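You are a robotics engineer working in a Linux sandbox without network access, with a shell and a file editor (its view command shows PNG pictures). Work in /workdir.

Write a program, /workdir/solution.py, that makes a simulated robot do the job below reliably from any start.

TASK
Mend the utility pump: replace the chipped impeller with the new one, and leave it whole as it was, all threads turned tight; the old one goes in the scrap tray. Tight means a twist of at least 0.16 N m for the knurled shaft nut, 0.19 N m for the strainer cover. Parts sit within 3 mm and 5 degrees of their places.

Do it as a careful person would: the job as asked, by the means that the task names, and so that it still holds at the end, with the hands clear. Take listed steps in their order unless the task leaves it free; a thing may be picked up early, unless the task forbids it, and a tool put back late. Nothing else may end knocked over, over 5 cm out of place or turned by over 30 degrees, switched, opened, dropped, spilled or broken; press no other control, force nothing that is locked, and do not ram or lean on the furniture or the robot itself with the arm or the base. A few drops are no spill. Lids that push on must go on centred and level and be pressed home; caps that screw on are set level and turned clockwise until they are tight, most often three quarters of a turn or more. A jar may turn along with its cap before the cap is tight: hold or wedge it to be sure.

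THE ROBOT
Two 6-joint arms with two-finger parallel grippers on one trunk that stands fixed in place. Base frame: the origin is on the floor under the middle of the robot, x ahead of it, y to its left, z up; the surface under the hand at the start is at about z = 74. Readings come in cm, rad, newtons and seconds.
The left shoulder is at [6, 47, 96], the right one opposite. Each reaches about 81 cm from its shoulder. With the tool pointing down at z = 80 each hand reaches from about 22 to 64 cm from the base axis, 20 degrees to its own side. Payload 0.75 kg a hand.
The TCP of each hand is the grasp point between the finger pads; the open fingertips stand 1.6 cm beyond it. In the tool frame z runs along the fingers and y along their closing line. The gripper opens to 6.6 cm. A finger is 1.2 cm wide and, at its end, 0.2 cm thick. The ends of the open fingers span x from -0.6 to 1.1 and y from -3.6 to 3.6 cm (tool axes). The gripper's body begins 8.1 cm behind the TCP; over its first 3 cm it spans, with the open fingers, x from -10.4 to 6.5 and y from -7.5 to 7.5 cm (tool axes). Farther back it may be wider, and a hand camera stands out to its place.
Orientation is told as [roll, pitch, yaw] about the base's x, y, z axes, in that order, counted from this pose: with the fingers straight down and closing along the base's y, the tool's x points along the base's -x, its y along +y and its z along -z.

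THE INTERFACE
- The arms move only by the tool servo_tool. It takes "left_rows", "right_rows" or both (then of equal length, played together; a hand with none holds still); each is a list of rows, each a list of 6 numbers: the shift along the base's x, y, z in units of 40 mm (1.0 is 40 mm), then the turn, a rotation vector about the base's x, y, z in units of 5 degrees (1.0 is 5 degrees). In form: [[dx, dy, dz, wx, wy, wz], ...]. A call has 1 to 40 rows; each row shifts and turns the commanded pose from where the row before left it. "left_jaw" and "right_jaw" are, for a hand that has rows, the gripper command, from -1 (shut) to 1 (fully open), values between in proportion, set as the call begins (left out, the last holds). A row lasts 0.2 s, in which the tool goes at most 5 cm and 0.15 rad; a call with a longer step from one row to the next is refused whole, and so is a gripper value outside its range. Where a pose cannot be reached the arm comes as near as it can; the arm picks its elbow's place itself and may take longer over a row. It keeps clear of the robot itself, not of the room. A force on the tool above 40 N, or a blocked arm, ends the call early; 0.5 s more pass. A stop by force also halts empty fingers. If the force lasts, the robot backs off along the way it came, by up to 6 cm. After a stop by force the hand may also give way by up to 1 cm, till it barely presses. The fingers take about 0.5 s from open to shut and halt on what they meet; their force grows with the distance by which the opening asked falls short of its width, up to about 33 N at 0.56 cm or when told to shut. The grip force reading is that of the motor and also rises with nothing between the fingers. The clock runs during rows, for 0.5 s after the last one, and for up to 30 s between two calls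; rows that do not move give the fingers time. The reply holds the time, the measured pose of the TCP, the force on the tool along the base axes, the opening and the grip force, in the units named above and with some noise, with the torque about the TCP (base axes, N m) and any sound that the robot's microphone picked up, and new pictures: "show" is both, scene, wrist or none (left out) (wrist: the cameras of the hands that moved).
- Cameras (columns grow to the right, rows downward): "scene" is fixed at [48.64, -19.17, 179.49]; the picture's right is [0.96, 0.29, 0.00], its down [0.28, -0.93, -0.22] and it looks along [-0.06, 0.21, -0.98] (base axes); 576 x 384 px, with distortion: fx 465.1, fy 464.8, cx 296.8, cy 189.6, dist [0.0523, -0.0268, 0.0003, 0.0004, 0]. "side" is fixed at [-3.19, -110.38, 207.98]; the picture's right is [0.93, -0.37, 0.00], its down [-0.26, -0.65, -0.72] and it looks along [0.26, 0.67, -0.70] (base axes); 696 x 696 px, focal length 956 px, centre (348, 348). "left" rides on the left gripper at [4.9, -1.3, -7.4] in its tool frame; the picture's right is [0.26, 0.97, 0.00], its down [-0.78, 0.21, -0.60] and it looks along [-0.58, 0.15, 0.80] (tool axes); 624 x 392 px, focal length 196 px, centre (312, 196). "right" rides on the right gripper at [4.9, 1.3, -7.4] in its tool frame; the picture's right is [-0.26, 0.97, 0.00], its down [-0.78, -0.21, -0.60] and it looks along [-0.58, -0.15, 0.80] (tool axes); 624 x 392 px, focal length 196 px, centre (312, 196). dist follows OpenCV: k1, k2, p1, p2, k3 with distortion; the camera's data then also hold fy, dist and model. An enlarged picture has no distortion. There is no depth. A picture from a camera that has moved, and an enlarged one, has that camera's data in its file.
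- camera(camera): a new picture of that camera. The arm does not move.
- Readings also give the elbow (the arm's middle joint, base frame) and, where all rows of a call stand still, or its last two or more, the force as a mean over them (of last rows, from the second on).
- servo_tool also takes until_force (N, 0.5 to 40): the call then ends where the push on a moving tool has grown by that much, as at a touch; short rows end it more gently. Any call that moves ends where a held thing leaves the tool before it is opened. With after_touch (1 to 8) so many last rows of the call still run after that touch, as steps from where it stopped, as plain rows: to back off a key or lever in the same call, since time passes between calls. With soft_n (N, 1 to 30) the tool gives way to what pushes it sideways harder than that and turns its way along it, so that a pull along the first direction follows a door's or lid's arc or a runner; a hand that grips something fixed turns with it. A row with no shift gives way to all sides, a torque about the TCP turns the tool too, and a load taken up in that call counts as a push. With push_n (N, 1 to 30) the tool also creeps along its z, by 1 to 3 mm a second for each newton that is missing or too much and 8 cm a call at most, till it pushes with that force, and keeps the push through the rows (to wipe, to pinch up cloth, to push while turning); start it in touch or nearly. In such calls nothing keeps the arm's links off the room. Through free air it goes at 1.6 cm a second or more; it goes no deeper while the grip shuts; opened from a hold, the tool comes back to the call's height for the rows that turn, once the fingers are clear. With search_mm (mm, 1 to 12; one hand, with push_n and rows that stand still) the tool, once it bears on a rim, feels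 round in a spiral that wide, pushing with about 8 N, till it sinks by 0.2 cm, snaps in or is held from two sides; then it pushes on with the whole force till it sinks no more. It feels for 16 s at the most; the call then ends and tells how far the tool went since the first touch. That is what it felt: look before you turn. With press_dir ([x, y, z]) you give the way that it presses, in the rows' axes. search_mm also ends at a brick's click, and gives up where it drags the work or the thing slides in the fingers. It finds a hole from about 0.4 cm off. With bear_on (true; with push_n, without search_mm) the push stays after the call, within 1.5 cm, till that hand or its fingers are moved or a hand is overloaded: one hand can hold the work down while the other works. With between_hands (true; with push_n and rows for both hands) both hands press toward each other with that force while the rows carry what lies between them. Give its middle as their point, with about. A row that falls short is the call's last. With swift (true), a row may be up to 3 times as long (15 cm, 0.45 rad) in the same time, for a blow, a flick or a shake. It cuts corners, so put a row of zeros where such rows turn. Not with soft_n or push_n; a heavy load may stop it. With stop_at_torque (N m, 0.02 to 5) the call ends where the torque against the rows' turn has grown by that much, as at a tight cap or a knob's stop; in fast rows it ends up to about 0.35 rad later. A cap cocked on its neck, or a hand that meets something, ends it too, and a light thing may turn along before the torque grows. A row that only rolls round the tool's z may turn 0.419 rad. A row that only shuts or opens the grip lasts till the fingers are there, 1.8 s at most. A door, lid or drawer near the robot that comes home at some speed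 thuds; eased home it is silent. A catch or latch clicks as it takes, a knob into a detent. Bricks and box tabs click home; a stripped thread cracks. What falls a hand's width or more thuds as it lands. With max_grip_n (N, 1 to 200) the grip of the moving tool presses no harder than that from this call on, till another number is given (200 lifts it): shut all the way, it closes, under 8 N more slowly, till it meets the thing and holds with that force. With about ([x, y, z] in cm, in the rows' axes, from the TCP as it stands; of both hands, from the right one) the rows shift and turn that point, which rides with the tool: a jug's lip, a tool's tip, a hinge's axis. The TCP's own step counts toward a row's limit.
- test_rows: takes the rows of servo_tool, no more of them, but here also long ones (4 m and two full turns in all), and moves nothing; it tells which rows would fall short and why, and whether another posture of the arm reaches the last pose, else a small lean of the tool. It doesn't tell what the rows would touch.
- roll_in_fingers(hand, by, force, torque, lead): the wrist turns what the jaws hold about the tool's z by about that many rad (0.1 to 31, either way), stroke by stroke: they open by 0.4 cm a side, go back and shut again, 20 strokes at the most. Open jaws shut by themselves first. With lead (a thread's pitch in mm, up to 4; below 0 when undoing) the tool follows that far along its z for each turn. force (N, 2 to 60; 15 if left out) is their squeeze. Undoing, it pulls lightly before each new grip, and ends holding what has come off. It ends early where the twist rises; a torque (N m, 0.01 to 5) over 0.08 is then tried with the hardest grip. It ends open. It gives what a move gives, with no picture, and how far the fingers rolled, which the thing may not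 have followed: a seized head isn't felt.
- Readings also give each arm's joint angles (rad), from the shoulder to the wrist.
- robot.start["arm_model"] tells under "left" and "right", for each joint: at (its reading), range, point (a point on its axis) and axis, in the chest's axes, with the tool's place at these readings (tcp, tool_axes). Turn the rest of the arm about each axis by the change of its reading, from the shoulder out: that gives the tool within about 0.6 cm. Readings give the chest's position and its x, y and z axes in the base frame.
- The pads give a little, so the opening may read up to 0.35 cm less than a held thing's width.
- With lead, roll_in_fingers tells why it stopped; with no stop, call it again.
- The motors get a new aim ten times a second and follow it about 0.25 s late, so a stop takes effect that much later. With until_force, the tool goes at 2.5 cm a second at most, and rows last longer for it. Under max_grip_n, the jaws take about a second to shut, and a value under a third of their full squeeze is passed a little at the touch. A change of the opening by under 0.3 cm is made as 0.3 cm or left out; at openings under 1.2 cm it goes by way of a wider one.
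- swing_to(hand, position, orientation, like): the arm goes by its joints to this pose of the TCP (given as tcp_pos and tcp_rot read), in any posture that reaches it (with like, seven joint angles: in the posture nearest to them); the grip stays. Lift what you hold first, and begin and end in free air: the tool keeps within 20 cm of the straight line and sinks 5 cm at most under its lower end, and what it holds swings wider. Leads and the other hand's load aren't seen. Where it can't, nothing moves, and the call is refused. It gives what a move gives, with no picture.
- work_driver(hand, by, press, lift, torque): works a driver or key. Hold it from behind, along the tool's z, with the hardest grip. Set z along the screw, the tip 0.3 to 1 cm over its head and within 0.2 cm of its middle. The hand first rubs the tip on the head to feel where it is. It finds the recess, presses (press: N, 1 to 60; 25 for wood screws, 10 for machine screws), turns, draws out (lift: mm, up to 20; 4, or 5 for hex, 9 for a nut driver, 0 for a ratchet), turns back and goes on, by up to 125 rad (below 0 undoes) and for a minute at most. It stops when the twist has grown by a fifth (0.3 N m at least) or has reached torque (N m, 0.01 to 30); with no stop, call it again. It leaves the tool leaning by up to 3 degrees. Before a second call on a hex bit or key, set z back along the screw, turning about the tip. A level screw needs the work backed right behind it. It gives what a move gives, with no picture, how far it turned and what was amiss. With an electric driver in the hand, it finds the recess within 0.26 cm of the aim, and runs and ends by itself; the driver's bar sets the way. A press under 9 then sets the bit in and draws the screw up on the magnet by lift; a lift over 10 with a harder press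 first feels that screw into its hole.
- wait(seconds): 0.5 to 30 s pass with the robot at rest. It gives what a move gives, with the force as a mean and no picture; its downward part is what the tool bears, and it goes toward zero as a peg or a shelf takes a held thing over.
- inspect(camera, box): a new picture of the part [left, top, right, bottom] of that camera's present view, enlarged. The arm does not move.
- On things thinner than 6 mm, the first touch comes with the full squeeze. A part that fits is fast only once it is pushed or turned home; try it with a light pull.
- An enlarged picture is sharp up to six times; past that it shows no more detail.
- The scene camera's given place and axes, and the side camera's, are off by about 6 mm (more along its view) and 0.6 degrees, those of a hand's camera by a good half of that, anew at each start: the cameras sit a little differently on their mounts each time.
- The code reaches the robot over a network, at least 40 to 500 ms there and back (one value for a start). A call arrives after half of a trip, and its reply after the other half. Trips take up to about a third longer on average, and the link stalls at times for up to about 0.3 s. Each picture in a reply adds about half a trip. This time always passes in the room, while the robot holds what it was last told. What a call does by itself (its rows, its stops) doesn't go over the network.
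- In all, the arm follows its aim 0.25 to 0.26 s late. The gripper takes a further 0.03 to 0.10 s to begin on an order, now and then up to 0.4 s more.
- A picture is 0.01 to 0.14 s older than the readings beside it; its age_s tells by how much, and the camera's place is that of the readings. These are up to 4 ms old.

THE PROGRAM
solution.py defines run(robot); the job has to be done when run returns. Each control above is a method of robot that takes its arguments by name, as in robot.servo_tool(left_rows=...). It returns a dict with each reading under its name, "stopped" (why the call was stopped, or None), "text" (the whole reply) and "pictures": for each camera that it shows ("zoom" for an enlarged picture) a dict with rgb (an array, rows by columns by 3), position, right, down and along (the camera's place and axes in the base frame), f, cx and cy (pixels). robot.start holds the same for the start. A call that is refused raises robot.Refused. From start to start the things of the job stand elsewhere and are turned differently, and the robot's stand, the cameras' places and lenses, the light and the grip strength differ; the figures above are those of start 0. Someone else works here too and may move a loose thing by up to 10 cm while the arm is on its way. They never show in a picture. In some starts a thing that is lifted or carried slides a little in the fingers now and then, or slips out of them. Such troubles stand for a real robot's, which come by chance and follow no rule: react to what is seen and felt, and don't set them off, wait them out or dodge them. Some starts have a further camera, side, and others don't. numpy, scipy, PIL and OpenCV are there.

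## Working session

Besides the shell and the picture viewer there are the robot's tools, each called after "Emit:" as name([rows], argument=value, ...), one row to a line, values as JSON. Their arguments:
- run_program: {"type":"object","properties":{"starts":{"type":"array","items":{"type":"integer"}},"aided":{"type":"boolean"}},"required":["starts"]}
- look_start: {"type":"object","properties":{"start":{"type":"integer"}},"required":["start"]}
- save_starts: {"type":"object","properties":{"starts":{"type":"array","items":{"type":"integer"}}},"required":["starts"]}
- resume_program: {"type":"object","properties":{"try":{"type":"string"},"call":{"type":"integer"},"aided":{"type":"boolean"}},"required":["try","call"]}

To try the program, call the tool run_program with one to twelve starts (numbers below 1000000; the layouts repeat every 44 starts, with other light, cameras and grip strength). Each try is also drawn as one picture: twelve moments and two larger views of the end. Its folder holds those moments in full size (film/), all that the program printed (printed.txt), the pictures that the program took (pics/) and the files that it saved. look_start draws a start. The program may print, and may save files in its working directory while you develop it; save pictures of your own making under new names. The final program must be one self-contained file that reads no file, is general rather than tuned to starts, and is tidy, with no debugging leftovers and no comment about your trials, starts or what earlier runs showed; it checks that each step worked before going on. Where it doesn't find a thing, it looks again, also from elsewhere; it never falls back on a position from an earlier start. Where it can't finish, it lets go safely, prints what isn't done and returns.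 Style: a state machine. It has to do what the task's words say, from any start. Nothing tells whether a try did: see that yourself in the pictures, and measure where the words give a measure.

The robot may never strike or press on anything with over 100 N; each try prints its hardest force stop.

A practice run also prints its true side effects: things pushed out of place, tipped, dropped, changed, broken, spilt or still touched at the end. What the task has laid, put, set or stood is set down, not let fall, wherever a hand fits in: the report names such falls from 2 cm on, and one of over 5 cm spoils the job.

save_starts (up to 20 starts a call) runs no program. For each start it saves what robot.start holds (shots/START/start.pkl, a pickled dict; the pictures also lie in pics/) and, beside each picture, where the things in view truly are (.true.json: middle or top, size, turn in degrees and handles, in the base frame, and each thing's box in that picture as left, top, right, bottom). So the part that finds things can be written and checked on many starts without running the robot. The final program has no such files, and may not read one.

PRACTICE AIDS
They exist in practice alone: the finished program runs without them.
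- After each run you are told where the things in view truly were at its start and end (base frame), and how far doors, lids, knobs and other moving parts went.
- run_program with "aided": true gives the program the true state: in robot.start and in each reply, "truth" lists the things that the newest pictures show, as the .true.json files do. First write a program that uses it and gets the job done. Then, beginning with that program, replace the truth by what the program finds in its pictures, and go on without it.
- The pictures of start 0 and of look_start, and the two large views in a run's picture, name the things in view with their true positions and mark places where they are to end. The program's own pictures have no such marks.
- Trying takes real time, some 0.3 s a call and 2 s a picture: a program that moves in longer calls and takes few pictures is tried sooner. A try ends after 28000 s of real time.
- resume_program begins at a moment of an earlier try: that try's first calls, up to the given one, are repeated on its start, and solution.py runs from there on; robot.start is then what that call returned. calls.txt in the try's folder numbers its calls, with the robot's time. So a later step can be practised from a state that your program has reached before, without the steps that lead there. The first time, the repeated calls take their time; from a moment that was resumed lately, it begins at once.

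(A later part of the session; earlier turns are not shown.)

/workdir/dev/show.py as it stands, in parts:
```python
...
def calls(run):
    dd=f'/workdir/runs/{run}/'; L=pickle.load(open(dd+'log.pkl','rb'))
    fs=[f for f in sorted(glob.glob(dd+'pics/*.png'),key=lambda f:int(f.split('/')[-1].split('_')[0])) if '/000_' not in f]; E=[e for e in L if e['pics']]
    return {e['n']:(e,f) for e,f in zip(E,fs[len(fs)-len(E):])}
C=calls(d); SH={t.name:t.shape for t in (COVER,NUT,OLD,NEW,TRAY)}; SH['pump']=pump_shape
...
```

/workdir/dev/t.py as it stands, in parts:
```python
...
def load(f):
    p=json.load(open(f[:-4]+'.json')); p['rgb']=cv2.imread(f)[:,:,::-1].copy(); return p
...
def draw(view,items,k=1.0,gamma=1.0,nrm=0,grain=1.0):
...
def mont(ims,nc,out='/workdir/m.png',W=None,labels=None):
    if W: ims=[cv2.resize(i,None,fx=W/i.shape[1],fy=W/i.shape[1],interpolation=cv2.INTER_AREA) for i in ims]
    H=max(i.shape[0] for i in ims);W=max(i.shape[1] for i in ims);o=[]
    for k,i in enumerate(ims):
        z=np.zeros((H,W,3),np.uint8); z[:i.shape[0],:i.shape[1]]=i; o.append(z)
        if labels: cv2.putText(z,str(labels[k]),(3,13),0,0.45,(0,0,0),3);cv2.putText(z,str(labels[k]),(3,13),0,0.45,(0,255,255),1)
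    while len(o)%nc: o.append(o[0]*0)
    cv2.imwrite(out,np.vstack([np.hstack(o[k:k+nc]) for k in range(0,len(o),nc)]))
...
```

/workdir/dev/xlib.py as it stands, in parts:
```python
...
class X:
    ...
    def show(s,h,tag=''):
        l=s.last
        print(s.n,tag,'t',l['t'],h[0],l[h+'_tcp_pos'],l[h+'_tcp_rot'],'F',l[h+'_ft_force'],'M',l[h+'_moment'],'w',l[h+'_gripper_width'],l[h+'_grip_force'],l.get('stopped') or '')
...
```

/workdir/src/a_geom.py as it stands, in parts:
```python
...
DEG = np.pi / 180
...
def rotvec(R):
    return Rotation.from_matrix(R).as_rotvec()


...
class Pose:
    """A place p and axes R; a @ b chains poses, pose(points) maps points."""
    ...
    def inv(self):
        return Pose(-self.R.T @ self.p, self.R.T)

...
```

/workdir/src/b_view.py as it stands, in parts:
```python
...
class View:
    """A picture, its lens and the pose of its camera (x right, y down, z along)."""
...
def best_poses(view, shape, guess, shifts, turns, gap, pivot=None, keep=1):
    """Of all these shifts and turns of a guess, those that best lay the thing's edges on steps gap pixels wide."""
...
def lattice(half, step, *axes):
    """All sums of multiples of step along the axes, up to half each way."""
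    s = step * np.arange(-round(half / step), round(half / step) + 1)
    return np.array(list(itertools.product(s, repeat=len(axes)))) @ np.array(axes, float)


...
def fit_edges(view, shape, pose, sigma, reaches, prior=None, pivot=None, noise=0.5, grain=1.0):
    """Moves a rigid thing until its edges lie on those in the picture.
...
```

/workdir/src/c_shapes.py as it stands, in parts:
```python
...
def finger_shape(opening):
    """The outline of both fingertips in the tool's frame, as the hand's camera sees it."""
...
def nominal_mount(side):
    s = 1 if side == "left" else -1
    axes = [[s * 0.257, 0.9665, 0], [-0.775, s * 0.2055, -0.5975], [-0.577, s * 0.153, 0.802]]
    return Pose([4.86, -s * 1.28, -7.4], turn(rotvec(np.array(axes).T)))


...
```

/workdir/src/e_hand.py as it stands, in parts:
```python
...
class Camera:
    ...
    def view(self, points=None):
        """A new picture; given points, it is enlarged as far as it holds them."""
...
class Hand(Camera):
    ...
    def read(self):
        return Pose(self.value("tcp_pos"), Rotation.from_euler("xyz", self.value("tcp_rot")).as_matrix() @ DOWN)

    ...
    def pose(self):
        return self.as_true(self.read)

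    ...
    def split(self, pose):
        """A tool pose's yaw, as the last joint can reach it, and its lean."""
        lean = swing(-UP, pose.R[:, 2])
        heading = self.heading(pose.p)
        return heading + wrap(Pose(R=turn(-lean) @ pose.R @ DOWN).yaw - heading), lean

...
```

Emit:
run_program(starts=[8,11,5,14,2,16], aided=true)

```text
start 8: the program ran to its end; ended at 921 s after 533 calls; force stops 0; side effects: none; picture: runs/031_start8/film.png
truly, at the start (base frame, cm): new impeller middle [36.0, 2.5, 76.9], turned -90.0 degrees; strainer cover middle [43.5, 15.0, 90.3], turned -90.0 degrees; scrap tray inside top [54.7, -33.5, 74.4], turned -92.0 degrees; utility pump middle [45.0, 15.0, 83.0], turned -90.0 degrees; pump repair board middle [41.5, 15.0, 75.5], turned -90.0 degrees
truly, at the end (base frame, cm): new impeller middle [43.4, 15.1, 88.9], turned -29.0 degrees; strainer cover middle [43.4, 15.1, 90.3], turned 4.0 degrees; chipped impeller middle [54.5, -33.5, 75.1], turned 136.0 degrees; scrap tray inside top [54.7, -33.5, 74.4], turned -92.0 degrees; scrap tray middle [54.7, -33.5, 75.3], turned -92.0 degrees; utility pump middle [44.9, 15.1, 83.0], turned -90.0 degrees
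[0 t0 r0] survey
[19 t20 r18] unscrew cover
[44 t72 r61] park cover
[62 t100 r87] unscrew nut
[148 t265 r244] park nut
[165 t293 r272] pull old
[185 t327 r310] pass old on
[203 t353 r336] fetch old
[237 t397 r369] scrap old
[261 t430 r395] fetch new
[284 t460 r415] slip new on
[313 t497 r455] press new home
[324 t522 r498] fetch nut
[352 t554 r517] start nut
[374 t592 r554] tighten nut
[453 t790 r726] fetch cover
[475 t817 r743] start cover
[501 t864 r788] tighten cover
[531 t916 r831] withdraw
The new impeller is in, nut and cover are tight, and the old impeller lies in the scrap tray.

start 11: the program ran to its end; ended at 881 s after 533 calls; force stops 0; side effects: none; picture: runs/031_start11/film.png
truly, at the start (base frame, cm): new impeller middle [41.0, 2.5, 76.9], turned -90.0 degrees; strainer cover middle [48.5, 15.0, 90.3], turned -90.0 degrees; scrap tray inside top [66.1, -24.7, 74.4], turned -95.0 degrees; utility pump middle [50.0, 15.0, 83.0], turned -90.0 degrees; pump repair board middle [46.5, 15.0, 75.5], turned -90.0 degrees
truly, at the end (base frame, cm): new impeller middle [48.4, 15.0, 88.9], turned -31.0 degrees; strainer cover middle [48.4, 15.0, 90.3], turned 5.0 degrees; chipped impeller middle [66.1, -25.2, 75.1], turned 136.0 degrees; scrap tray inside top [65.5, -25.1, 74.4], turned -95.0 degrees; utility pump middle [49.9, 15.0, 83.0], turned -90.0 degrees
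[0 t0 r0] survey
[29 t19 r29] unscrew cover
[51 t71 r71] park cover
[69 t97 r96] unscrew nut
[132 t228 r231] park nut
[148 t251 r255] pull old
[169 t292 r307] pass old on
[189 t318 r335] fetch old
[220 t357 r366] scrap old
[260 t418 r425] fetch new
[282 t445 r444] slip new on
[311 t479 r483] press new home
[318 t494 r512] fetch nut
[341 t518 r528] start nut
[366 t558 r569] tighten nut
[455 t762 r768] fetch cover
[476 t786 r784] start cover
[497 t824 r820] tighten cover
[531 t876 r863] withdraw
The new impeller is in, nut and cover are tight, and the old impeller lies in the scrap tray.

start 5: the program ran to its end; ended at 526 s after 448 calls; force stops 0; side effects: none; picture: runs/031_start5/film.png
truly, at the start (base frame, cm): new impeller middle [36.0, 7.5, 76.9], turned -90.0 degrees; strainer cover middle [43.5, 20.0, 90.3], turned -90.0 degrees; scrap tray inside top [54.1, -21.5, 74.4], turned -56.0 degrees; utility pump middle [45.0, 20.0, 83.0], turned -90.0 degrees; scrap tray middle [54.1, -21.5, 75.3], turned -56.0 degrees; pump repair board middle [41.5, 20.0, 75.5], turned -90.0 degrees
truly, at the end (base frame, cm): new impeller middle [43.4, 20.1, 88.9], turned -31.0 degrees; knurled shaft nut middle [33.1, 42.0, 76.0], turned 164.0 degrees; strainer cover middle [39.8, 40.4, 78.5], turned 42.0 degrees; chipped impeller middle [53.7, -21.6, 75.1], turned 147.0 degrees; scrap tray inside top [53.8, -21.1, 74.4], turned -56.0 degrees; utility pump middle [44.9, 20.1, 83.0], turned -90.0 degrees; pump repair board middle [41.5, 20.0, 75.5], turned -90.0 degrees; scrap tray middle [53.8, -21.1, 75.3], turned -56.0 degrees
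[0 t0 r0] survey
[30 t18 r30] unscrew cover
[56 t72 r73] park cover
[72 t94 r95] unscrew nut
[143 t228 r229] park nut
[159 t250 r253] pull old
[178 t281 r288] pass old on
[195 t302 r313] fetch old
[225 t339 r346] scrap old
scrap old: the scrap tray isn't where it was.
[241 t360 r366] fetch old
[242 t360 r368] scrap old
[268 t390 r394] fetch new
[290 t420 r414] slip new on
[317 t450 r448] press new home
[324 t464 r473] fetch nut
fetch nut: the shaft nut can't be seen from close by.
[345 t476 r484] re-lay nut
re-lay nut: the shaft nut can't be seen from close by.
[362 t484 r494] re-lay nut
re-lay nut: the shaft nut can't be seen from close by.
[379 t492 r503] re-lay nut
re-lay nut: the shaft nut can't be seen from close by.
[396 t499 r513] re-lay nut
re-lay nut: the shaft nut can't be seen from close by.
[413 t507 r523] re-lay nut
re-lay nut: the shaft nut can't be seen from close by.
[430 t515 r532] re-lay nut
re-lay nut: the shaft nut can't be seen from close by.
Not done: re-lay nut, fetch nut, start nut, tighten nut, fetch cover, start cover, tighten cover.

start 14: the program ran to its end; ended at 146 s after 115 calls; force stops 0; side effects: none; picture: runs/031_start14/film.png
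truly, at the start (base frame, cm): new impeller middle [31.0, -7.5, 76.9], turned -90.0 degrees; strainer cover middle [38.5, 5.0, 90.3], turned -90.0 degrees; scrap tray inside top [48.0, -36.0, 74.4], turned -128.0 degrees; utility pump middle [40.0, 5.0, 83.0], turned -90.0 degrees; pump repair board middle [36.5, 5.0, 75.5], turned -90.0 degrees; scrap tray middle [48.0, -36.0, 75.3], turned -128.0 degrees; leaflet middle [68.3, 5.9, 87.3], turned -87.0 degrees
truly, at the end (base frame, cm): new impeller middle [31.0, -7.5, 76.9], turned -90.0 degrees; strainer cover middle [38.5, 5.0, 90.3], turned -90.0 degrees; scrap tray inside top [48.0, -36.0, 74.4], turned -128.0 degrees; scrap tray middle [48.0, -36.0, 75.3], turned -128.0 degrees
[0 t0 r0] survey
survey: the right hand can't get its bearings.
[19 t25 r18] survey
survey: the right hand can't get its bearings.
[38 t48 r35] survey
survey: the right hand can't get its bearings.
[57 t72 r52] survey
survey: the right hand can't get its bearings.
[76 t95 r69] survey
survey: the right hand can't get its bearings.
[95 t119 r86] survey
survey: the right hand can't get its bearings.
Not done: survey, unscrew cover, park cover, unscrew nut, park nut, pull old, pass old on, fetch old, scrap old, fetch new, slip new on, press new home, fetch nut, start nut, tighten nut, fetch cover, start cover, tighten cover.

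start 2: the program ran to its end; ended at 866 s after 510 calls; force stops 0; side effects: none; picture: runs/031_start2/film.png
truly, at the start (base frame, cm): new impeller middle [31.0, -2.5, 76.9], turned -90.0 degrees; strainer cover middle [38.5, 10.0, 90.3], turned -90.0 degrees; scrap tray inside top [62.6, -31.4, 74.4], turned -85.0 degrees; utility pump middle [40.0, 10.0, 83.0], turned -90.0 degrees; pump repair board middle [36.5, 10.0, 75.5], turned -90.0 degrees; leaflet middle [60.7, 3.1, 87.3], turned -88.0 degrees
truly, at the end (base frame, cm): new impeller middle [38.4, 10.1, 88.9], turned -34.0 degrees; strainer cover middle [38.4, 10.1, 90.3], turned 9.0 degrees; chipped impeller middle [61.8, -31.6, 75.1], turned 136.0 degrees; scrap tray inside top [62.0, -31.6, 74.4], turned -85.0 degrees; utility pump middle [39.9, 10.1, 83.0], turned -90.0 degrees
[0 t0 r0] survey
[19 t18 r16] unscrew cover
[42 t66 r59] park cover
[60 t91 r84] unscrew nut
[128 t226 r222] park nut
[146 t253 r250] pull old
[166 t290 r298] pass old on
[186 t316 r325] fetch old
[212 t349 r348] scrap old
[239 t383 r376] fetch new
[263 t411 r395] slip new on
[290 t443 r429] press new home
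[301 t467 r466] fetch nut
[320 t491 r482] start nut
[355 t541 r534] tighten nut
[431 t738 r720] fetch cover
[450 t760 r734] start cover
[476 t805 r779] tighten cover
[508 t861 r826] withdraw
The new impeller is in, nut and cover are tight, and the old impeller lies in the scrap tray.

start 16: the program ran to its end; ended at 851 s after 543 calls; force stops 0; side effects: none; picture: runs/031_start16/film.png
truly, at the start (base frame, cm): new impeller middle [36.0, 2.5, 76.9], turned -90.0 degrees; strainer cover middle [43.5, 15.0, 90.3], turned -90.0 degrees; scrap tray inside top [64.9, -31.3, 74.4], turned -96.0 degrees; utility pump middle [45.0, 15.0, 83.0], turned -90.0 degrees; pump repair board middle [41.5, 15.0, 75.5], turned -90.0 degrees; leaflet middle [66.2, 5.5, 87.3], turned -94.0 degrees
truly, at the end (base frame, cm): new impeller middle [43.4, 15.1, 88.9], turned -31.0 degrees; strainer cover middle [43.4, 15.2, 90.3], turned 5.0 degrees; chipped impeller middle [65.0, -31.6, 75.1], turned 132.0 degrees; scrap tray inside top [64.4, -31.4, 74.4], turned -97.0 degrees; utility pump middle [44.9, 15.2, 83.0], turned -90.0 degrees
[0 t0 r0] survey
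[25 t23 r20] unscrew cover
[47 t68 r62] park cover
[65 t91 r84] unscrew nut
[159 t250 r235] park nut
[176 t275 r259] pull old
[194 t304 r294] pass old on
[211 t325 r318] fetch old
[244 t364 r350] scrap old
[272 t398 r379] fetch new
[297 t426 r398] slip new on
[325 t458 r433] press new home
[334 t477 r465] fetch nut
[356 t502 r481] start nut
[378 t537 r523] tighten nut
[459 t725 r730] fetch cover
[480 t748 r745] start cover
[506 t791 r789] tighten cover
[541 t846 r838] withdraw
The new impeller is in, nut and cover are tight, and the old impeller lies in the scrap tray.
```

```bash
cd /workdir; sed -n 1,34p runs/031_start14/trace.txt | cut -c1-200; echo; sed -n '/STATE fetch nut/,/^379/p' runs/031_start5/trace.txt | cut -c1-200 | head -60; cat dev/show.py
```

```text
0 t0 STATE survey real 0
1 t3    go [1]  l [ 30.06  46.96 104.61] y-0 [-0.7 -0. ] F[ 6. -0.  2.] Mz0.1 w6.61 
2 t6    go [1]  r [ 30.2  -46.76 104.36] y-0 [0.8 0.1] F[7. 2. 3.] Mz-0.12 w6.61 
3 t6     find_board [36.47  5.25 75.4 ] y-0 t0.0 [50 50 50 50] sh1.00
4 t9    go [1]  l [ 26.48  25.73 101.73] y-0 [-0.4  0.2] F[-5.  6. -4.] Mz-0.06 w6.61 
5 t9     find_mount [ 4.96 -1.09 -7.87]
6 t9     fit_board [15 50 33  0] d[-0.64 -1.8   1.22] [-2.6  1.2  0.8] err[1.1 1.2 0.1]
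7 t12    go [1]  l [ 29.7   46.95 104.23] y-0 [-1.   0.5] F[-3. -1. -5.] Mz0.12 w6.61 
8 t15    go [1]  r [ 26.12 -15.04 101.12] y-0 [-0.1 -0.1] F[-4. -9. -3.] Mz0.11 w6.61 
9 t15     find_mount None
10 t15     fit_board [16  0 33 50] d[-1.08  0.69  0.88] [ 1.9  0.3 -0.6] err[1.  1.  0.1]
11 t18    go [1]  r [ 28.35 -11.07 101.46] y28 [-0.1  0. ] F[ -5. -10.  -4.] Mz-0.13 w6.61 
12 t18     find_mount None
13 t18     fit_board [22  0 49 43] d[-0.09 -0.28  0.21] [-0.1 -0.1  0.1] err[0.5 0.6 0.1]
14 t21    go [1]  r [ 24.21 -18.52 101.45] y-28 [-1.  -0.5] F[6. 7. 2.] Mz0.13 w6.61 
15 t21     find_mount None
16 t21     fit_board [11  0 16 50] d[ 0.24  0.45 -0.28] [ 0.3  0.1 -0. ] err[0.5 0.7 0.2]
17 t25    go [1]  r [ 30.28  -6.98 101.18] y57 [0.2 0.9] F[ -6. -11.  -4.] Mz-0.11 w6.61 
18 t25     find_mount None
19 t25     fit_board [29 25 21 36] d[-0.09 -0.55  0.43] [-0.5  0.3  0. ] err[0.2 0.5 0.2]
19 t25 STATE survey real 18
20 t26    go [1]  l [ 29.81  46.97 104.42] y-0 [-1.   0.2] F[-0. -0. -1.] Mz0.08 w6.61 
21 t30    go [1]  r [ 30.03 -47.08 104.39] y0 [0.8 0.2] F[5. 1. 1.] Mz-0.16 w6.61 
22 t30     find_board [36.47  5.26 75.4 ] y-0 t0.0 [49 50 50 50] sh0.99
23 t33    go [1]  l [ 26.29  25.86 101.73] y-0 [-0.2  0. ] F[-4.  5. -2.] Mz-0.11 w6.61 
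24 t33     find_mount [ 4.96 -1.09 -7.87]
25 t33     fit_board [17 50 38 11] d[ 0.05  0.03 -0.08] [ 0.3 -0.1  0.1] err[0.2 0.6 0.1]
26 t36    go [1]  l [ 29.85  46.67 104.29] y0 [-1.2  0.5] F[-4. -1. -3.] Mz0.14 w6.61 
27 t39    go [1]  r [ 26.08 -15.22 101.34] y0 [-0.2 -0.3] F[-4. -9. -5.] Mz0.14 w6.61 
28 t39     find_mount None
29 t39     fit_board [16  5 37 50] d[-0.05  0.34 -0.19] [ 0.1  0.  -0.1] err[0.2 0.7 0.1]
30 t41    go [1]  r [ 28.3  -10.98 101.36] y28 [ 0.  -0.2] F[ -5. -11.  -5.] Mz-0.13 w6.61 
31 t41     find_mount None
32 t41     fit_board [23  0 50 42] d[-0.06 -0.16  0.2 ] [ 0.  -0.3  0.2] err[0.5 0.6 0.1]

324 t464 STATE fetch nut real 473
325 t466    go [1]  l [42.14 17.86 93.45] y-30 [0.6 2.4] F[-0. -0. -4.] Mz0.08 w6.56 
326 t466    go [1]  l [42.14 17.84 94.29] y-30 [0.7 2.5] F[ 0. -1. -6.] Mz0.05 w6.56 
327 t469    go [1]  l [34.26 39.45 95.99] y-16 [-0.9  0.8] F[ 8. -2.  0.] Mz0.15 w6.56 
328 t470    go [1]  l [34.12 39.48 90.79] y-16 [-1.   0.1] F[ 0. -0.  4.] Mz-0.03 w6.56 
329 t471    go [1]  l [34.17 39.48 90.16] y-16 [-1.   0.1] F[ 2. -1.  3.] Mz-0.03 w6.56 
330 t471     fit_board [15 48 29  0] d[-0.9  -0.44  0.01] [-0.5  0.6 -0.8] err[0.6 0.7 0.1]
332 t471     fit_thing shaft nut [38.38 33.6  78.23] y-0 t0.1 [4 4 5 2] sh0.15 | [33.1, 42.0, 76.0] [75.4, 76.6] y164.0 t0
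333 t471     fit_thing shaft nut [39.02 42.93 73.73] y0 t0.2 [4 2 4 1] sh0.09 | [33.1, 42.0, 76.0] [75.4, 76.6] y164.0 t0
334 t471     fit_thing shaft nut [34.92 38.39 72.93] y0 t0.1 [ 5 10  8  5] sh0.24 | [33.1, 42.0, 76.0] [75.4, 76.6] y164.0 t0
335 t471     fit_thing shaft nut [35.74 41.9  77.66] y-0 t0.5 [7 2 3 1] sh0.11 | [33.1, 42.0, 76.0] [75.4, 76.6] y164.0 t0
336 t474    go [1]  l [ 29.79  46.47 103.93] y-1 [-0.8  1.4] F[ 1. -2. -5.] Mz0.12 w6.56 
338 t474     fit_thing shaft nut [32.46 39.67 75.3 ] y3 t0.5 [48 22 11 14] sh0.82 | [33.1, 42.0, 76.0] [75.4, 76.6] y164.0 t0
339 t476    go [1]  l [34.46 39.78 89.9 ] y-16 [-1.2 -0. ] F[ 2. -1.  4.] Mz0.09 w6.56 
340 t476     fit_board [19 48 33  0] d[ 0.01 -0.04  0.24] [-0.5  0.1 -0.1] err[0.5 0.7 0.1]
342 t476     fit_thing shaft nut [41.46 31.26 73.23] y-0 t0.1 [4 1 3 3] sh0.11 | [33.1, 42.0, 76.0] [75.4, 76.6] y164.0 t0
343 t476     fit_thing shaft nut [39.09 42.9  75.52] y0 t0.3 [8 2 4 2] sh0.14 | [33.1, 42.0, 76.0] [75.4, 76.6] y164.0 t0
344 t476     fit_thing shaft nut [35.63 41.93 77.77] y-1 t0.2 [9 2 2 2] sh0.13 | [33.1, 42.0, 76.0] [75.4, 76.6] y164.0 t0
345 t476     fit_thing shaft nut [30.07 38.87 78.19] y-1 t0.1 [11  0  0  5] sh0.14 | [33.1, 42.0, 76.0] [75.4, 76.6] y164.0 t0
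345 t476 STATE re-lay nut real 484
346 t478    go [1]  l [34.15 39.55 89.72] y-16 [-0.8  0.3] F[-0.  0.  1.] Mz0.12 w6.56 
347 t478     fit_board [20 49 33  0] d[-0.05  0.02 -0.12] [0.2 0.1 0. ] err[0.4 0.7 0.1]
349 t478     fit_thing shaft nut [29.71 38.49 75.31] y0 t0.5 [6 2 1 5] sh0.12 | [33.1, 42.0, 76.0] [75.4, 76.6] y164.0 t0
350 t478     fit_thing shaft nut [39.04 42.85 78.07] y0 t0.1 [10  3  4  1] sh0.16 | [33.1, 42.0, 76.0] [75.4, 76.6] y164.0 t0
351 t478     fit_thing shaft nut [36.46 34.43 77.9 ] y-0 t0.5 [7 2 2 1] sh0.10 | [33.1, 42.0, 76.0] [75.4, 76.6] y164.0 t0
352 t478     fit_thing shaft nut [34.43 38.42 75.14] y-1 t0.7 [4 6 9 5] sh0.21 | [33.1, 42.0, 76.0] [75.4, 76.6] y164.0 t0
353 t482    go [1]  l [ 29.91  47.03 103.85] y-1 [-1.1  1. ] F[ 0. -1. -5.] Mz0.09 w6.56 
355 t482     fit_thing shaft nut [32.44 39.67 75.31] y4 t0.8 [48 21 10 16] sh0.82 | [33.1, 42.0, 76.0] [75.4, 76.6] y164.0 t0
356 t484    go [1]  l [34.25 39.6  89.83] y-16 [-0.9  0. ] F[0. 0. 4.] Mz0.13 w6.56 
357 t484     fit_board [20 49 34  0] d[ 0.01 -0.02  0.02] [ 0.1 -0.  -0. ] err[0.4 0.7 0.1]
359 t484     fit_thing shaft nut [29.77 37.96 73.01] y-1 t0.2 [6 2 0 4] sh0.10 | [33.1, 42.0, 76.0] [75.4, 76.6] y164.0 t0
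360 t484     fit_thing shaft nut [36.73 34.29 77.2 ] y-1 t0.2 [6 2 3 3] sh0.12 | [33.1, 42.0, 76.0] [75.4, 76.6] y164.0 t0
361 t484     fit_thing shaft nut [34.8  38.44 73.48] y0 t0.1 [ 7 10 10  5] sh0.28 | [33.1, 42.0, 76.0] [75.4, 76.6] y164.0 t0
362 t484     fit_thing shaft nut [39.7  43.12 74.09] y-0 t0.1 [4 2 4 1] sh0.09 | [33.1, 42.0, 76.0] [75.4, 76.6] y164.0 t0
362 t484 STATE re-lay nut real 494
363 t486    go [1]  l [34.21 39.54 89.73] y-16 [-1.   0.1] F[0. 1. 2.] Mz-0.02 w6.56 
364 t486     fit_board [20 50 33  0] d[0.02 0.02 0.04] [-0.2  0.1 -0. ] err[0.4 0.6 0.1]
366 t486     fit_thing shaft nut [38.04 42.77 78.35] y-0 t0.3 [10  4  1  1] sh0.14 | [33.1, 42.0, 76.0] [75.4, 76.6] y164.0 t0
367 t486     fit_thing shaft nut [35.38 38.53 73.94] y-0 t0.4 [16  5  2  3] sh0.22 | [33.1, 42.0, 76.0] [75.4, 76.6] y164.0 t0
368 t486     fit_thing shaft nut [29.93 37.87 73.33] y0 t0.4 [6 0 0 7] sh0.11 | [33.1, 42.0, 76.0] [75.4, 76.6] y164.0 t0
369 t486     fit_thing shaft nut [35.88 41.86 76.65] y0 t0.2 [7 0 3 3] sh0.11 | [33.1, 42.0, 76.0] [75.4, 76.6] y164.0 t0
370 t490    go [1]  l [ 29.72  46.97 103.79] y-1 [-0.9  1.1] F[ 1. -1. -5.] Mz0.09 w6.56 
372 t490     fit_thing shaft nut [32.44 39.64 75.39] y-3 t0.7 [48 20 10 15] sh0.80 | [33.1, 42.0, 76.0] [75.4, 76.6] y164.0 t0
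373 t492    go [1]  l [34.11 39.55 89.86] y-16 [-1.1 -0.3] F[1. 1. 4.] Mz0.04 w6.56 
374 t492     fit_board [20 48 34  0] d[-0.03  0.01 -0.04] [ 0.  0. -0.] err[0.4 0.6 0.1]
376 t492     fit_thing shaft nut [29.9  38.38 77.15] y-0 t0.5 [6 1 0 6] sh0.11 | [33.1, 42.0, 76.0] [75.4, 76.6] y164.0 t0
377 t492     fit_thing shaft nut [41.73 44.01 73.07] y0 t0.2 [8 1 2 1] sh0.10 | [33.1, 42.0, 76.0] [75.4, 76.6] y164.0 t0
378 t492     fit_thing shaft nut [37.19 33.98 77.2 ] y1 t0.4 [6 2 4 1] sh0.11 | [33.1, 42.0, 76.0] [75.4, 76.6] y164.0 t0
379 t492     fit_thing shaft nut [34.64 38.34 74.14] y-0 t0.1 [4 8 7 4] sh0.20 | [33.1, 42.0, 76.0] [75.4, 76.6] y164.0 t0
# show.py run n1 n2 ... : the pictures of these calls with their fits
exec(open('/workdir/dev/t.py').read())
d=sorted(glob.glob(f'/workdir/runs/{sys.argv[1]}*'))[0].split('/')[-1]
def calls(run):
    dd=f'/workdir/runs/{run}/'; L=pickle.load(open(dd+'log.pkl','rb'))
    fs=[f for f in sorted(glob.glob(dd+'pics/*.png'),key=lambda f:int(f.split('/')[-1].split('_')[0])) if '/000_' not in f]; E=[e for e in L if e['pics']]
    return {e['n']:(e,f) for e,f in zip(E,fs[len(fs)-len(E):])}
C=calls(d); SH={t.name:t.shape for t in (COVER,NUT,OLD,NEW,TRAY)}; SH['pump']=pump_shape
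if __name__=='__main__':
    ims=[];lab=[]
    for n in sys.argv[2:]:
        e,f=C[int(n.rstrip('z'))]; v=View(load(f),Pose(*e['vpose']) if 'vpose' in e else None)
        k=1.0
        if n.endswith('z'): k=2.5
        im=draw(v,[(SH[x[0]],Pose(x[1],x[2])) for x in e.get('fits',[])],k,0.8)
        if k>1:
            x=e['fits'][0]; c=(v.pixels(x[1]+UP*0.7)*k).astype(int); c=np.clip(c,[312,196],[im.shape[1]-312,im.shape[0]-196]); im=im[c[1]-196:c[1]+196,c[0]-312:c[0]+312]
        ims.append(im); lab.append(n+' '+' '.join('%s %.2f'%(x[0][:9],x[3]) for x in e.get('fits',[])))
    mont(ims,min(3,len(ims)),W=624,labels=lab)
```

```bash
cd /workdir && python3 dev/show.py 031_start5 330 331 337 338 && cp m.png m1.png && python3 dev/show.py 031_start14 5 9 12 15 18 10
```

```text
(no output)
```

View /workdir/m1.png

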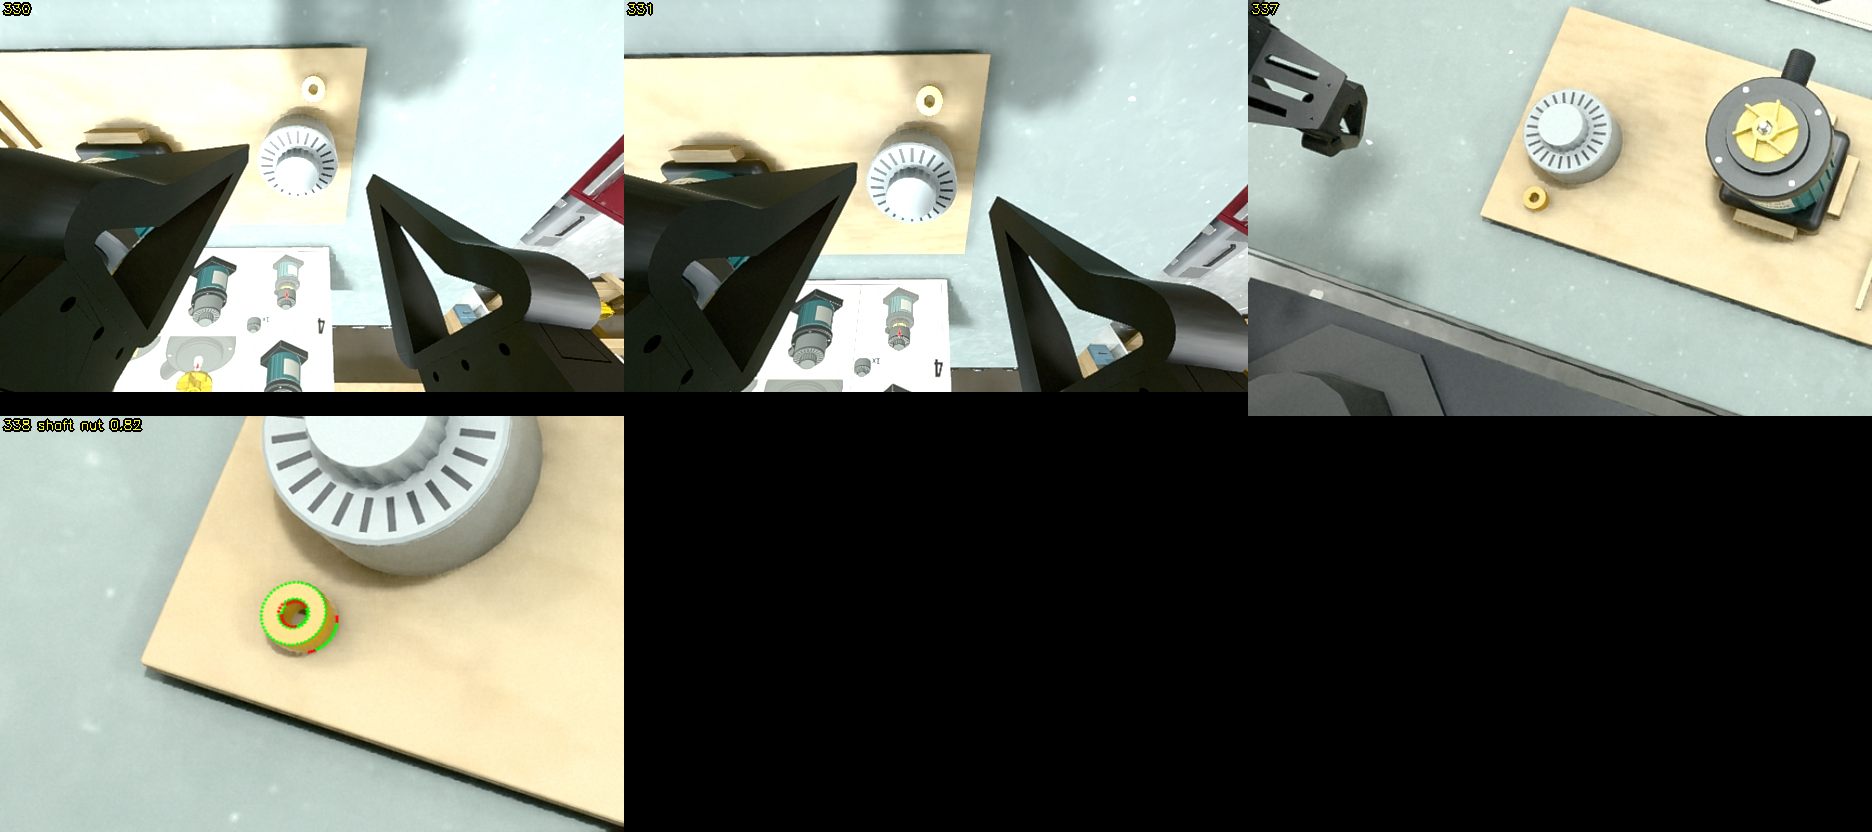

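View /workdir/m.png

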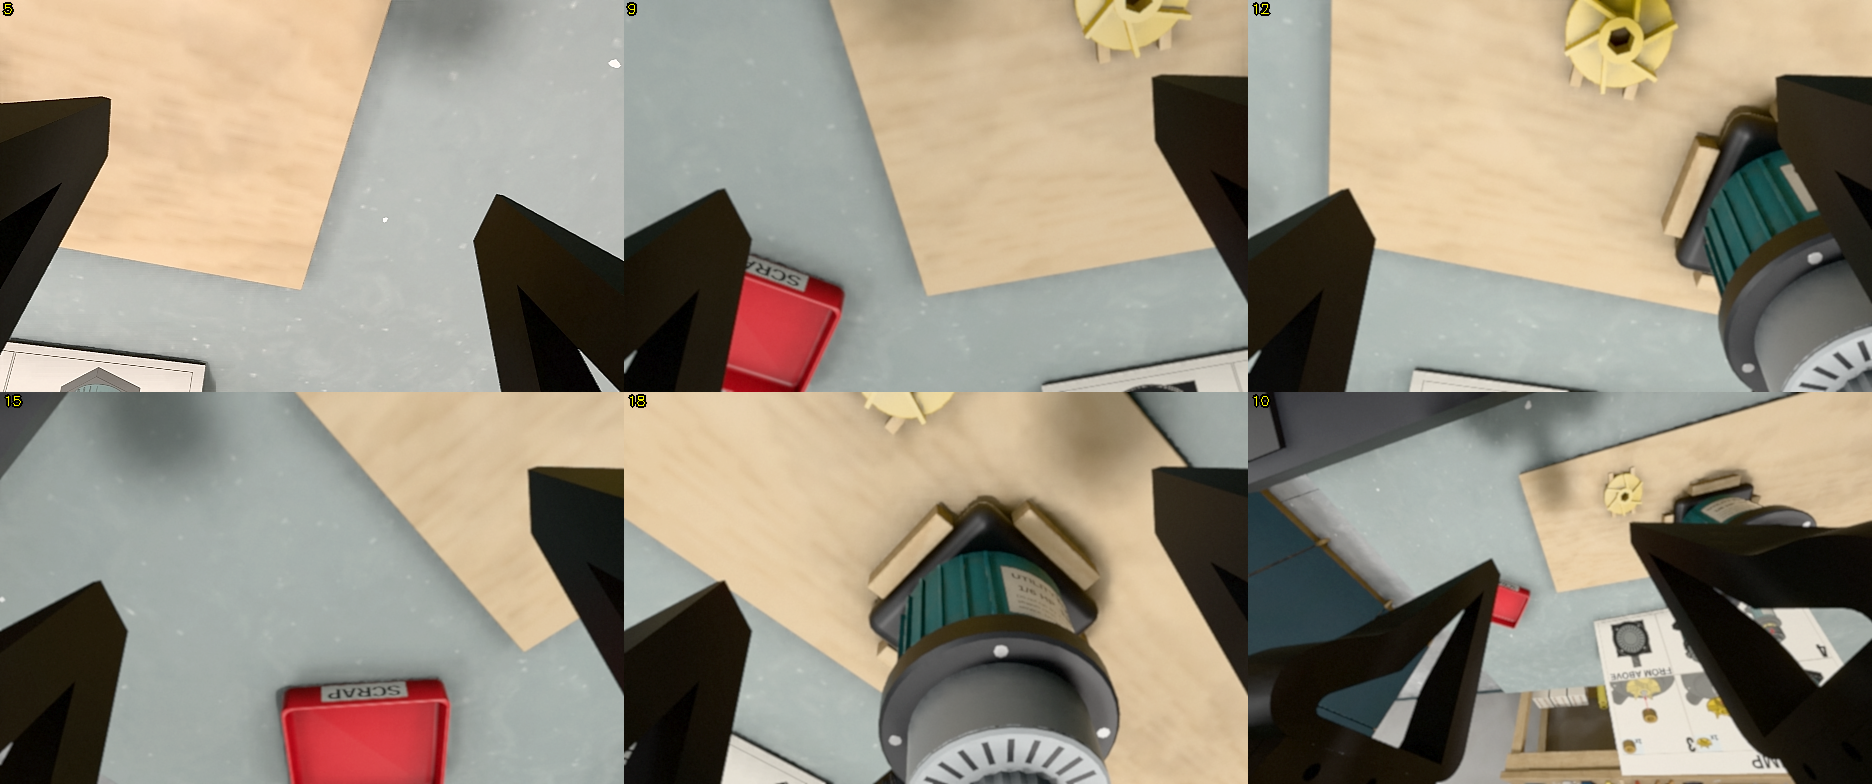

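```bash
cd /workdir && cat dev/t.py | head -60; cat > dev/a20.py <<'E'
import sys
sys.argv=['x','031_start14']; __name__='x'
exec(open('/workdir/dev/show.py').read())
ims=[]
for n in (5,9,12,15):
    e,f=C[n]; side=e['k']['camera']; pic=load(f); op=e['r'][side+'_gripper_width']
    mount=nominal_mount(side); view,shape=View(pic,mount),finger_shape(op); k=view.f[0]/200
    guess,=best_poses(view,shape,Pose(),lattice(1.08,0.12,*mount.R.T),[np.zeros(3)],1.5*k)
    fit=fit_edges(view,shape,guess,[0.5]*3+[1e-4]*3,[3*k,1.5*k,k,2],Pose(),noise=0.7)
    print(n,view.f,guess.p@mount.R,fit.pose.p@mount.R,fit.agree,fit.seen)
    ims.append(draw(view,[(shape,fit.pose)],1.0,0.8))
mont(ims,2,W=624)
E
python3 dev/a20.py; grep -h "find_mount \[" runs/03*/trace.txt | awk '{$1="";$2="";print}' | sort -u
```

```text
import sys,glob,pickle,json,time
for _f in sorted(glob.glob('/workdir/src/*.py')): exec(compile(open(_f).read(),_f,'exec'))
np.set_printoptions(precision=3, suppress=True, linewidth=220)
def load(f):
    p=json.load(open(f[:-4]+'.json')); p['rgb']=cv2.imread(f)[:,:,::-1].copy(); return p
def start(i): return pickle.load(open(f'/workdir/shots/{i}/start.pkl','rb'))
def truth(i):
    T={}
    for f in glob.glob(f'/workdir/shots/{i}/pics/*.true.json'):
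        for t in json.load(open(f))['things']: T[t['name']]=t
    return T
def readpose(r,h): return Pose(r[h+'_tcp_pos'],Rotation.from_euler('xyz',r[h+'_tcp_rot']).as_matrix()@DOWN)
def draw(view,items,k=1.0,gamma=1.0,nrm=0,grain=1.0):
    im=cv2.resize(((view.rgb[:,:,::-1]/255)**gamma*255).astype(np.uint8),None,fx=k,fy=k,interpolation=cv2.INTER_CUBIC)
    for shape,pose in items:
        for e in shape(pose.inv()(view.pose.p)):
            u,n=project_edges(view,pose(e.points),e.tangents@pose.R.T); f,at,_=match_edges(view,e,pose,2,grain); f&=abs(((at-u)*n).sum(1))<grain
            for a,b,ok in zip(u,n,f):
                if abs(a).max()<5000:
                    c=(0,255,0) if ok else (0,0,255)
                    cv2.circle(im,tuple(np.round((a*k-.5)*16).astype(int)),12,c,-1,cv2.LINE_AA,4)
                    if nrm: cv2.line(im,tuple((a*k).astype(int)),tuple((a*k+b*nrm).astype(int)),c,1)
    return im
def mont(ims,nc,out='/workdir/m.png',W=None,labels=None):
    if W: ims=[cv2.resize(i,None,fx=W/i.shape[1],fy=W/i.shape[1],interpolation=cv2.INTER_AREA) for i in ims]
    H=max(i.shape[0] for i in ims);W=max(i.shape[1] for i in ims);o=[]
    for k,i in enumerate(ims):
        z=np.zeros((H,W,3),np.uint8); z[:i.shape[0],:i.shape[1]]=i; o.append(z)
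        if labels: cv2.putText(z,str(labels[k]),(3,13),0,0.45,(0,0,0),3);cv2.putText(z,str(labels[k]),(3,13),0,0.45,(0,255,255),1)
    while len(o)%nc: o.append(o[0]*0)
    cv2.imwrite(out,np.vstack([np.hstack(o[k:k+nc]) for k in range(0,len(o),nc)]))
def views(run):
    d=f'/workdir/runs/{run}/'; L=pickle.load(open(d+'log.pkl','rb'))
    fs=[f for f in sorted(glob.glob(d+'pics/*.png')) if '/000_' not in f]; E=[e for e in L if e['pics']]
    out={}
    for e,f in zip(E,fs[len(fs)-len(E):]):
        v=View(load(f),Pose(*e['vpose']) if 'vpose' in e else None); v.e=e; v.picture=load(f); out[f.split('/')[-1][:3]]=v
    return out
def ortho(v,c,half,step=0.02,gamma=0.7):
    s=np.arange(-half,half+step/2,step); g=np.stack(np.broadcast_arrays(s[None,:],-s[:,None],0.0),-1)+c
    u=(v.pixels(g)-0.5).astype(np.float32)
    im=cv2.remap(((v.rgb[:,:,::-1]/255)**gamma*255).astype(np.uint8),u[...,0],u[...,1],cv2.INTER_CUBIC)
    n=len(s)//2
    for k in range(-int(half),int(half)+1):
        for l in range(-int(half),int(half)+1): cv2.drawMarker(im,(n+int(round(k/step)),n+int(round(l/step))),(255,255,0),cv2.MARKER_CROSS,5)
    return im
5 [610.2 610.2] [-0.24 -0.24  0.36] [-0.208 -0.244  0.403] [48 48] [48 48]
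9 [610.2 610.2] [ 0.   -0.24 -0.48] [ 0.007 -0.212 -0.64 ] [16 48] [48 48]
12 [610.2 610.2] [-0.   -0.12 -0.72] [ 0.02  -0.167 -0.607] [48 14] [48 48]
15 [610.2 610.2] [ 0.   -0.24 -0.48] [ 0.007 -0.212 -0.641] [16 48] [48 48]
  find_mount [ 4.43 1.58 -6.96]
  find_mount [ 4.44 1.37 -6.98]
  find_mount [ 4.48 -1.3 -6.78]
  find_mount [ 4.57 1.12 -6.97]
  find_mount [ 4.65 0.95 -7.08]
  find_mount [ 4.74 1.27 -7.66]
  find_mount [ 4.8 1.32 -7.31]
  find_mount [ 4.85 -1.11 -6.91]
  find_mount [ 4.9 -1.53 -7.56]
  find_mount [ 4.93 -1.3 -6.89]
  find_mount [ 4.96 -1.09 -7.87]
  find_mount [ 4.96 1.49 -7.39]
  find_mount [ 5.07 1.25 -7.24]
  find_mount [ 5.11 0.86 -7.09]
  find_mount [ 5.12 -1.57 -7.85]
  find_mount [ 5.15 -1.26 -7.64]
  find_mount [ 5.19 -1.44 -7.98]
  find_mount [ 5.37 -1.17 -8.03]
  find_mount [ 5.55 -1.16 -7.91]
```

View /workdir/m.png

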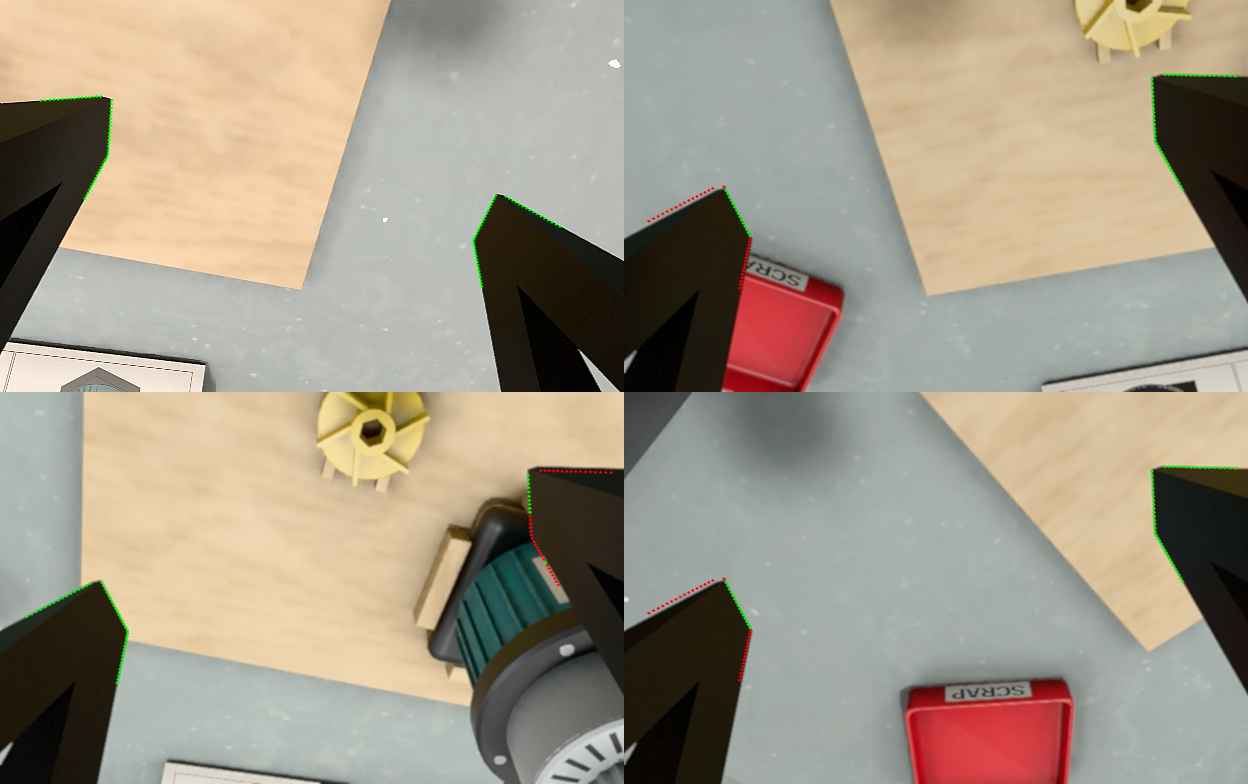

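```bash
cd /workdir && cat > dev/a20.py <<'E'
import sys
sys.argv=['x','031_start14']; __name__='x'
exec(open('/workdir/dev/show.py').read())
for run in sorted(glob.glob('/workdir/runs/03*')):
  run=run.split('/')[-1]; C=calls(run)
  for n,(e,f) in C.items():
    if n<20 and e['name']=='inspect' and e['k']['camera'] in('left','right') and 'vpose' not in e:
        side=e['k']['camera']; pic=load(f); op=e['r'][side+'_gripper_width']
        mount=nominal_mount(side); view,shape=View(pic,mount),finger_shape(op); k=view.f[0]/200
        guess,=best_poses(view,shape,Pose(),lattice(1.08,0.12,*mount.R.T),[np.zeros(3)],1.5*k)
        a=fit_edges(view,shape,guess,[0.5]*3+[1e-4]*3,[3*k,1.5*k,k,2],Pose(),noise=0.7)
        b=fit_edges(view,shape,guess,[0.4]*3+[0.35*DEG]*3,[4*k,3*k,1.5*k,k,2],Pose(),mount.p,noise=0.7)
        m=b.pose.inv()@mount; m0=a.pose.inv()@mount
        print(run,n,side[0],a.agree,b.agree,(m0.p-mount.p)@mount.R,(m.p-mount.p)@mount.R,rotvec(mount.R.T@m.R)/DEG)
E
python3 dev/a20.py
```

```text
030_start1 5 l [48 48] [48 48] [-0.215  0.014 -0.557] [-0.207  0.009 -0.559] [-0.029 -0.039 -0.023]
030_start1 9 r [48 48] [48 48] [0.194 0.054 0.562] [0.191 0.055 0.559] [-0.018  0.017  0.094]
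030_start12 5 l [48 48] [48 48] [ 0.002 -0.363  0.36 ] [-0.001 -0.356  0.359] [ 0.054  0.025 -0.088]
030_start12 9 r [48 48] [48 48] [ 0.016  0.246 -0.138] [ 0.004  0.228 -0.14 ] [-0.109  0.064 -0.024]
030_start13 5 l [32 48] [48 48] [-0.114 -0.077  0.712] [-0.114 -0.05   0.711] [ 0.096  0.004 -0.195]
030_start13 9 r [48 45] [48 45] [-0.473 -0.297  0.168] [-0.464 -0.292  0.169] [ 0.03  -0.047  0.013]
030_start7 5 l [34 48] [48 48] [ 0.167 -0.251  0.421] [ 0.158 -0.239  0.418] [ 0.013  0.048 -0.171]
030_start7 9 r [48 48] [48 48] [ 0.173 -0.131 -0.082] [ 0.167 -0.127 -0.08 ] [ 0.022  0.031 -0.045]
031_start11 5 l [47 48] [48 48] [-0.065  0.058 -0.684] [-0.061  0.028 -0.683] [-0.139 -0.023  0.124]
031_start11 9 r [48 45] [48 48] [-0.077 -0.004  0.536] [-0.071  0.004  0.533] [ 0.004 -0.033  0.139]
031_start14 5 l [48 48] [48 48] [ 0.208  0.244 -0.403] [ 0.204  0.248 -0.401] [0.02  0.018 0.052]
031_start14 9 r [16 48] [48 48] [-0.007  0.212  0.64 ] [-0.018  0.188  0.618] [-0.028 -0.065  0.405]
031_start14 12 r [48 14] [48 37] [-0.02   0.167  0.607] [-0.012  0.186  0.618] [-0.036 -0.087  0.389]
031_start14 15 r [16 48] [48 48] [-0.007  0.212  0.641] [-0.017  0.184  0.62 ] [-0.043 -0.073  0.407]
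031_start14 18 r [48 17] [48 48] [-0.033  0.163  0.648] [-0.019  0.184  0.619] [-0.053 -0.05   0.394]
031_start16 5 l [25 48] [48 48] [-0.235  0.011 -0.197] [-0.225  0.043 -0.189] [ 0.029 -0.016 -0.399]
031_start16 8 l [23 48] [29 48] [-0.241  0.013 -0.216] [-0.23   0.04  -0.191] [-0.001  0.005 -0.413]
031_start16 11 l [31 48] [48 48] [-0.232  0.01  -0.19 ] [-0.226  0.042 -0.188] [ 0.023 -0.012 -0.399]
031_start16 15 r [47 48] [47 48] [0.404 0.004 0.554] [0.392 0.005 0.553] [ 0.004  0.065 -0.033]
031_start2 5 l [48 32] [48 48] [ 0.232  0.006 -0.783] [ 0.23   0.002 -0.789] [ 0.062  0.066 -0.261]
031_start2 9 r [48 46] [48 48] [ 0.054 -0.01   0.102] [0.068 0.011 0.103] [ 0.085 -0.078  0.12 ]
031_start5 5 l [40 48] [43 48] [ 0.099 -0.078 -0.355] [ 0.109 -0.089 -0.345] [ 0.009 -0.042  0.202]
031_start5 9 r [48 32] [48 48] [-0.085 -0.248  0.011] [-0.075 -0.209  0.01 ] [ 0.14  -0.054  0.248]
031_start8 5 l [32 48] [48 48] [ 0.292 -0.209 -0.786] [ 0.271 -0.179 -0.802] [ 0.044  0.089 -0.322]
031_start8 9 r [48 47] [48 47] [-0.265  0.04   0.429] [-0.256  0.041  0.428] [ 0.008 -0.047  0.047]
```

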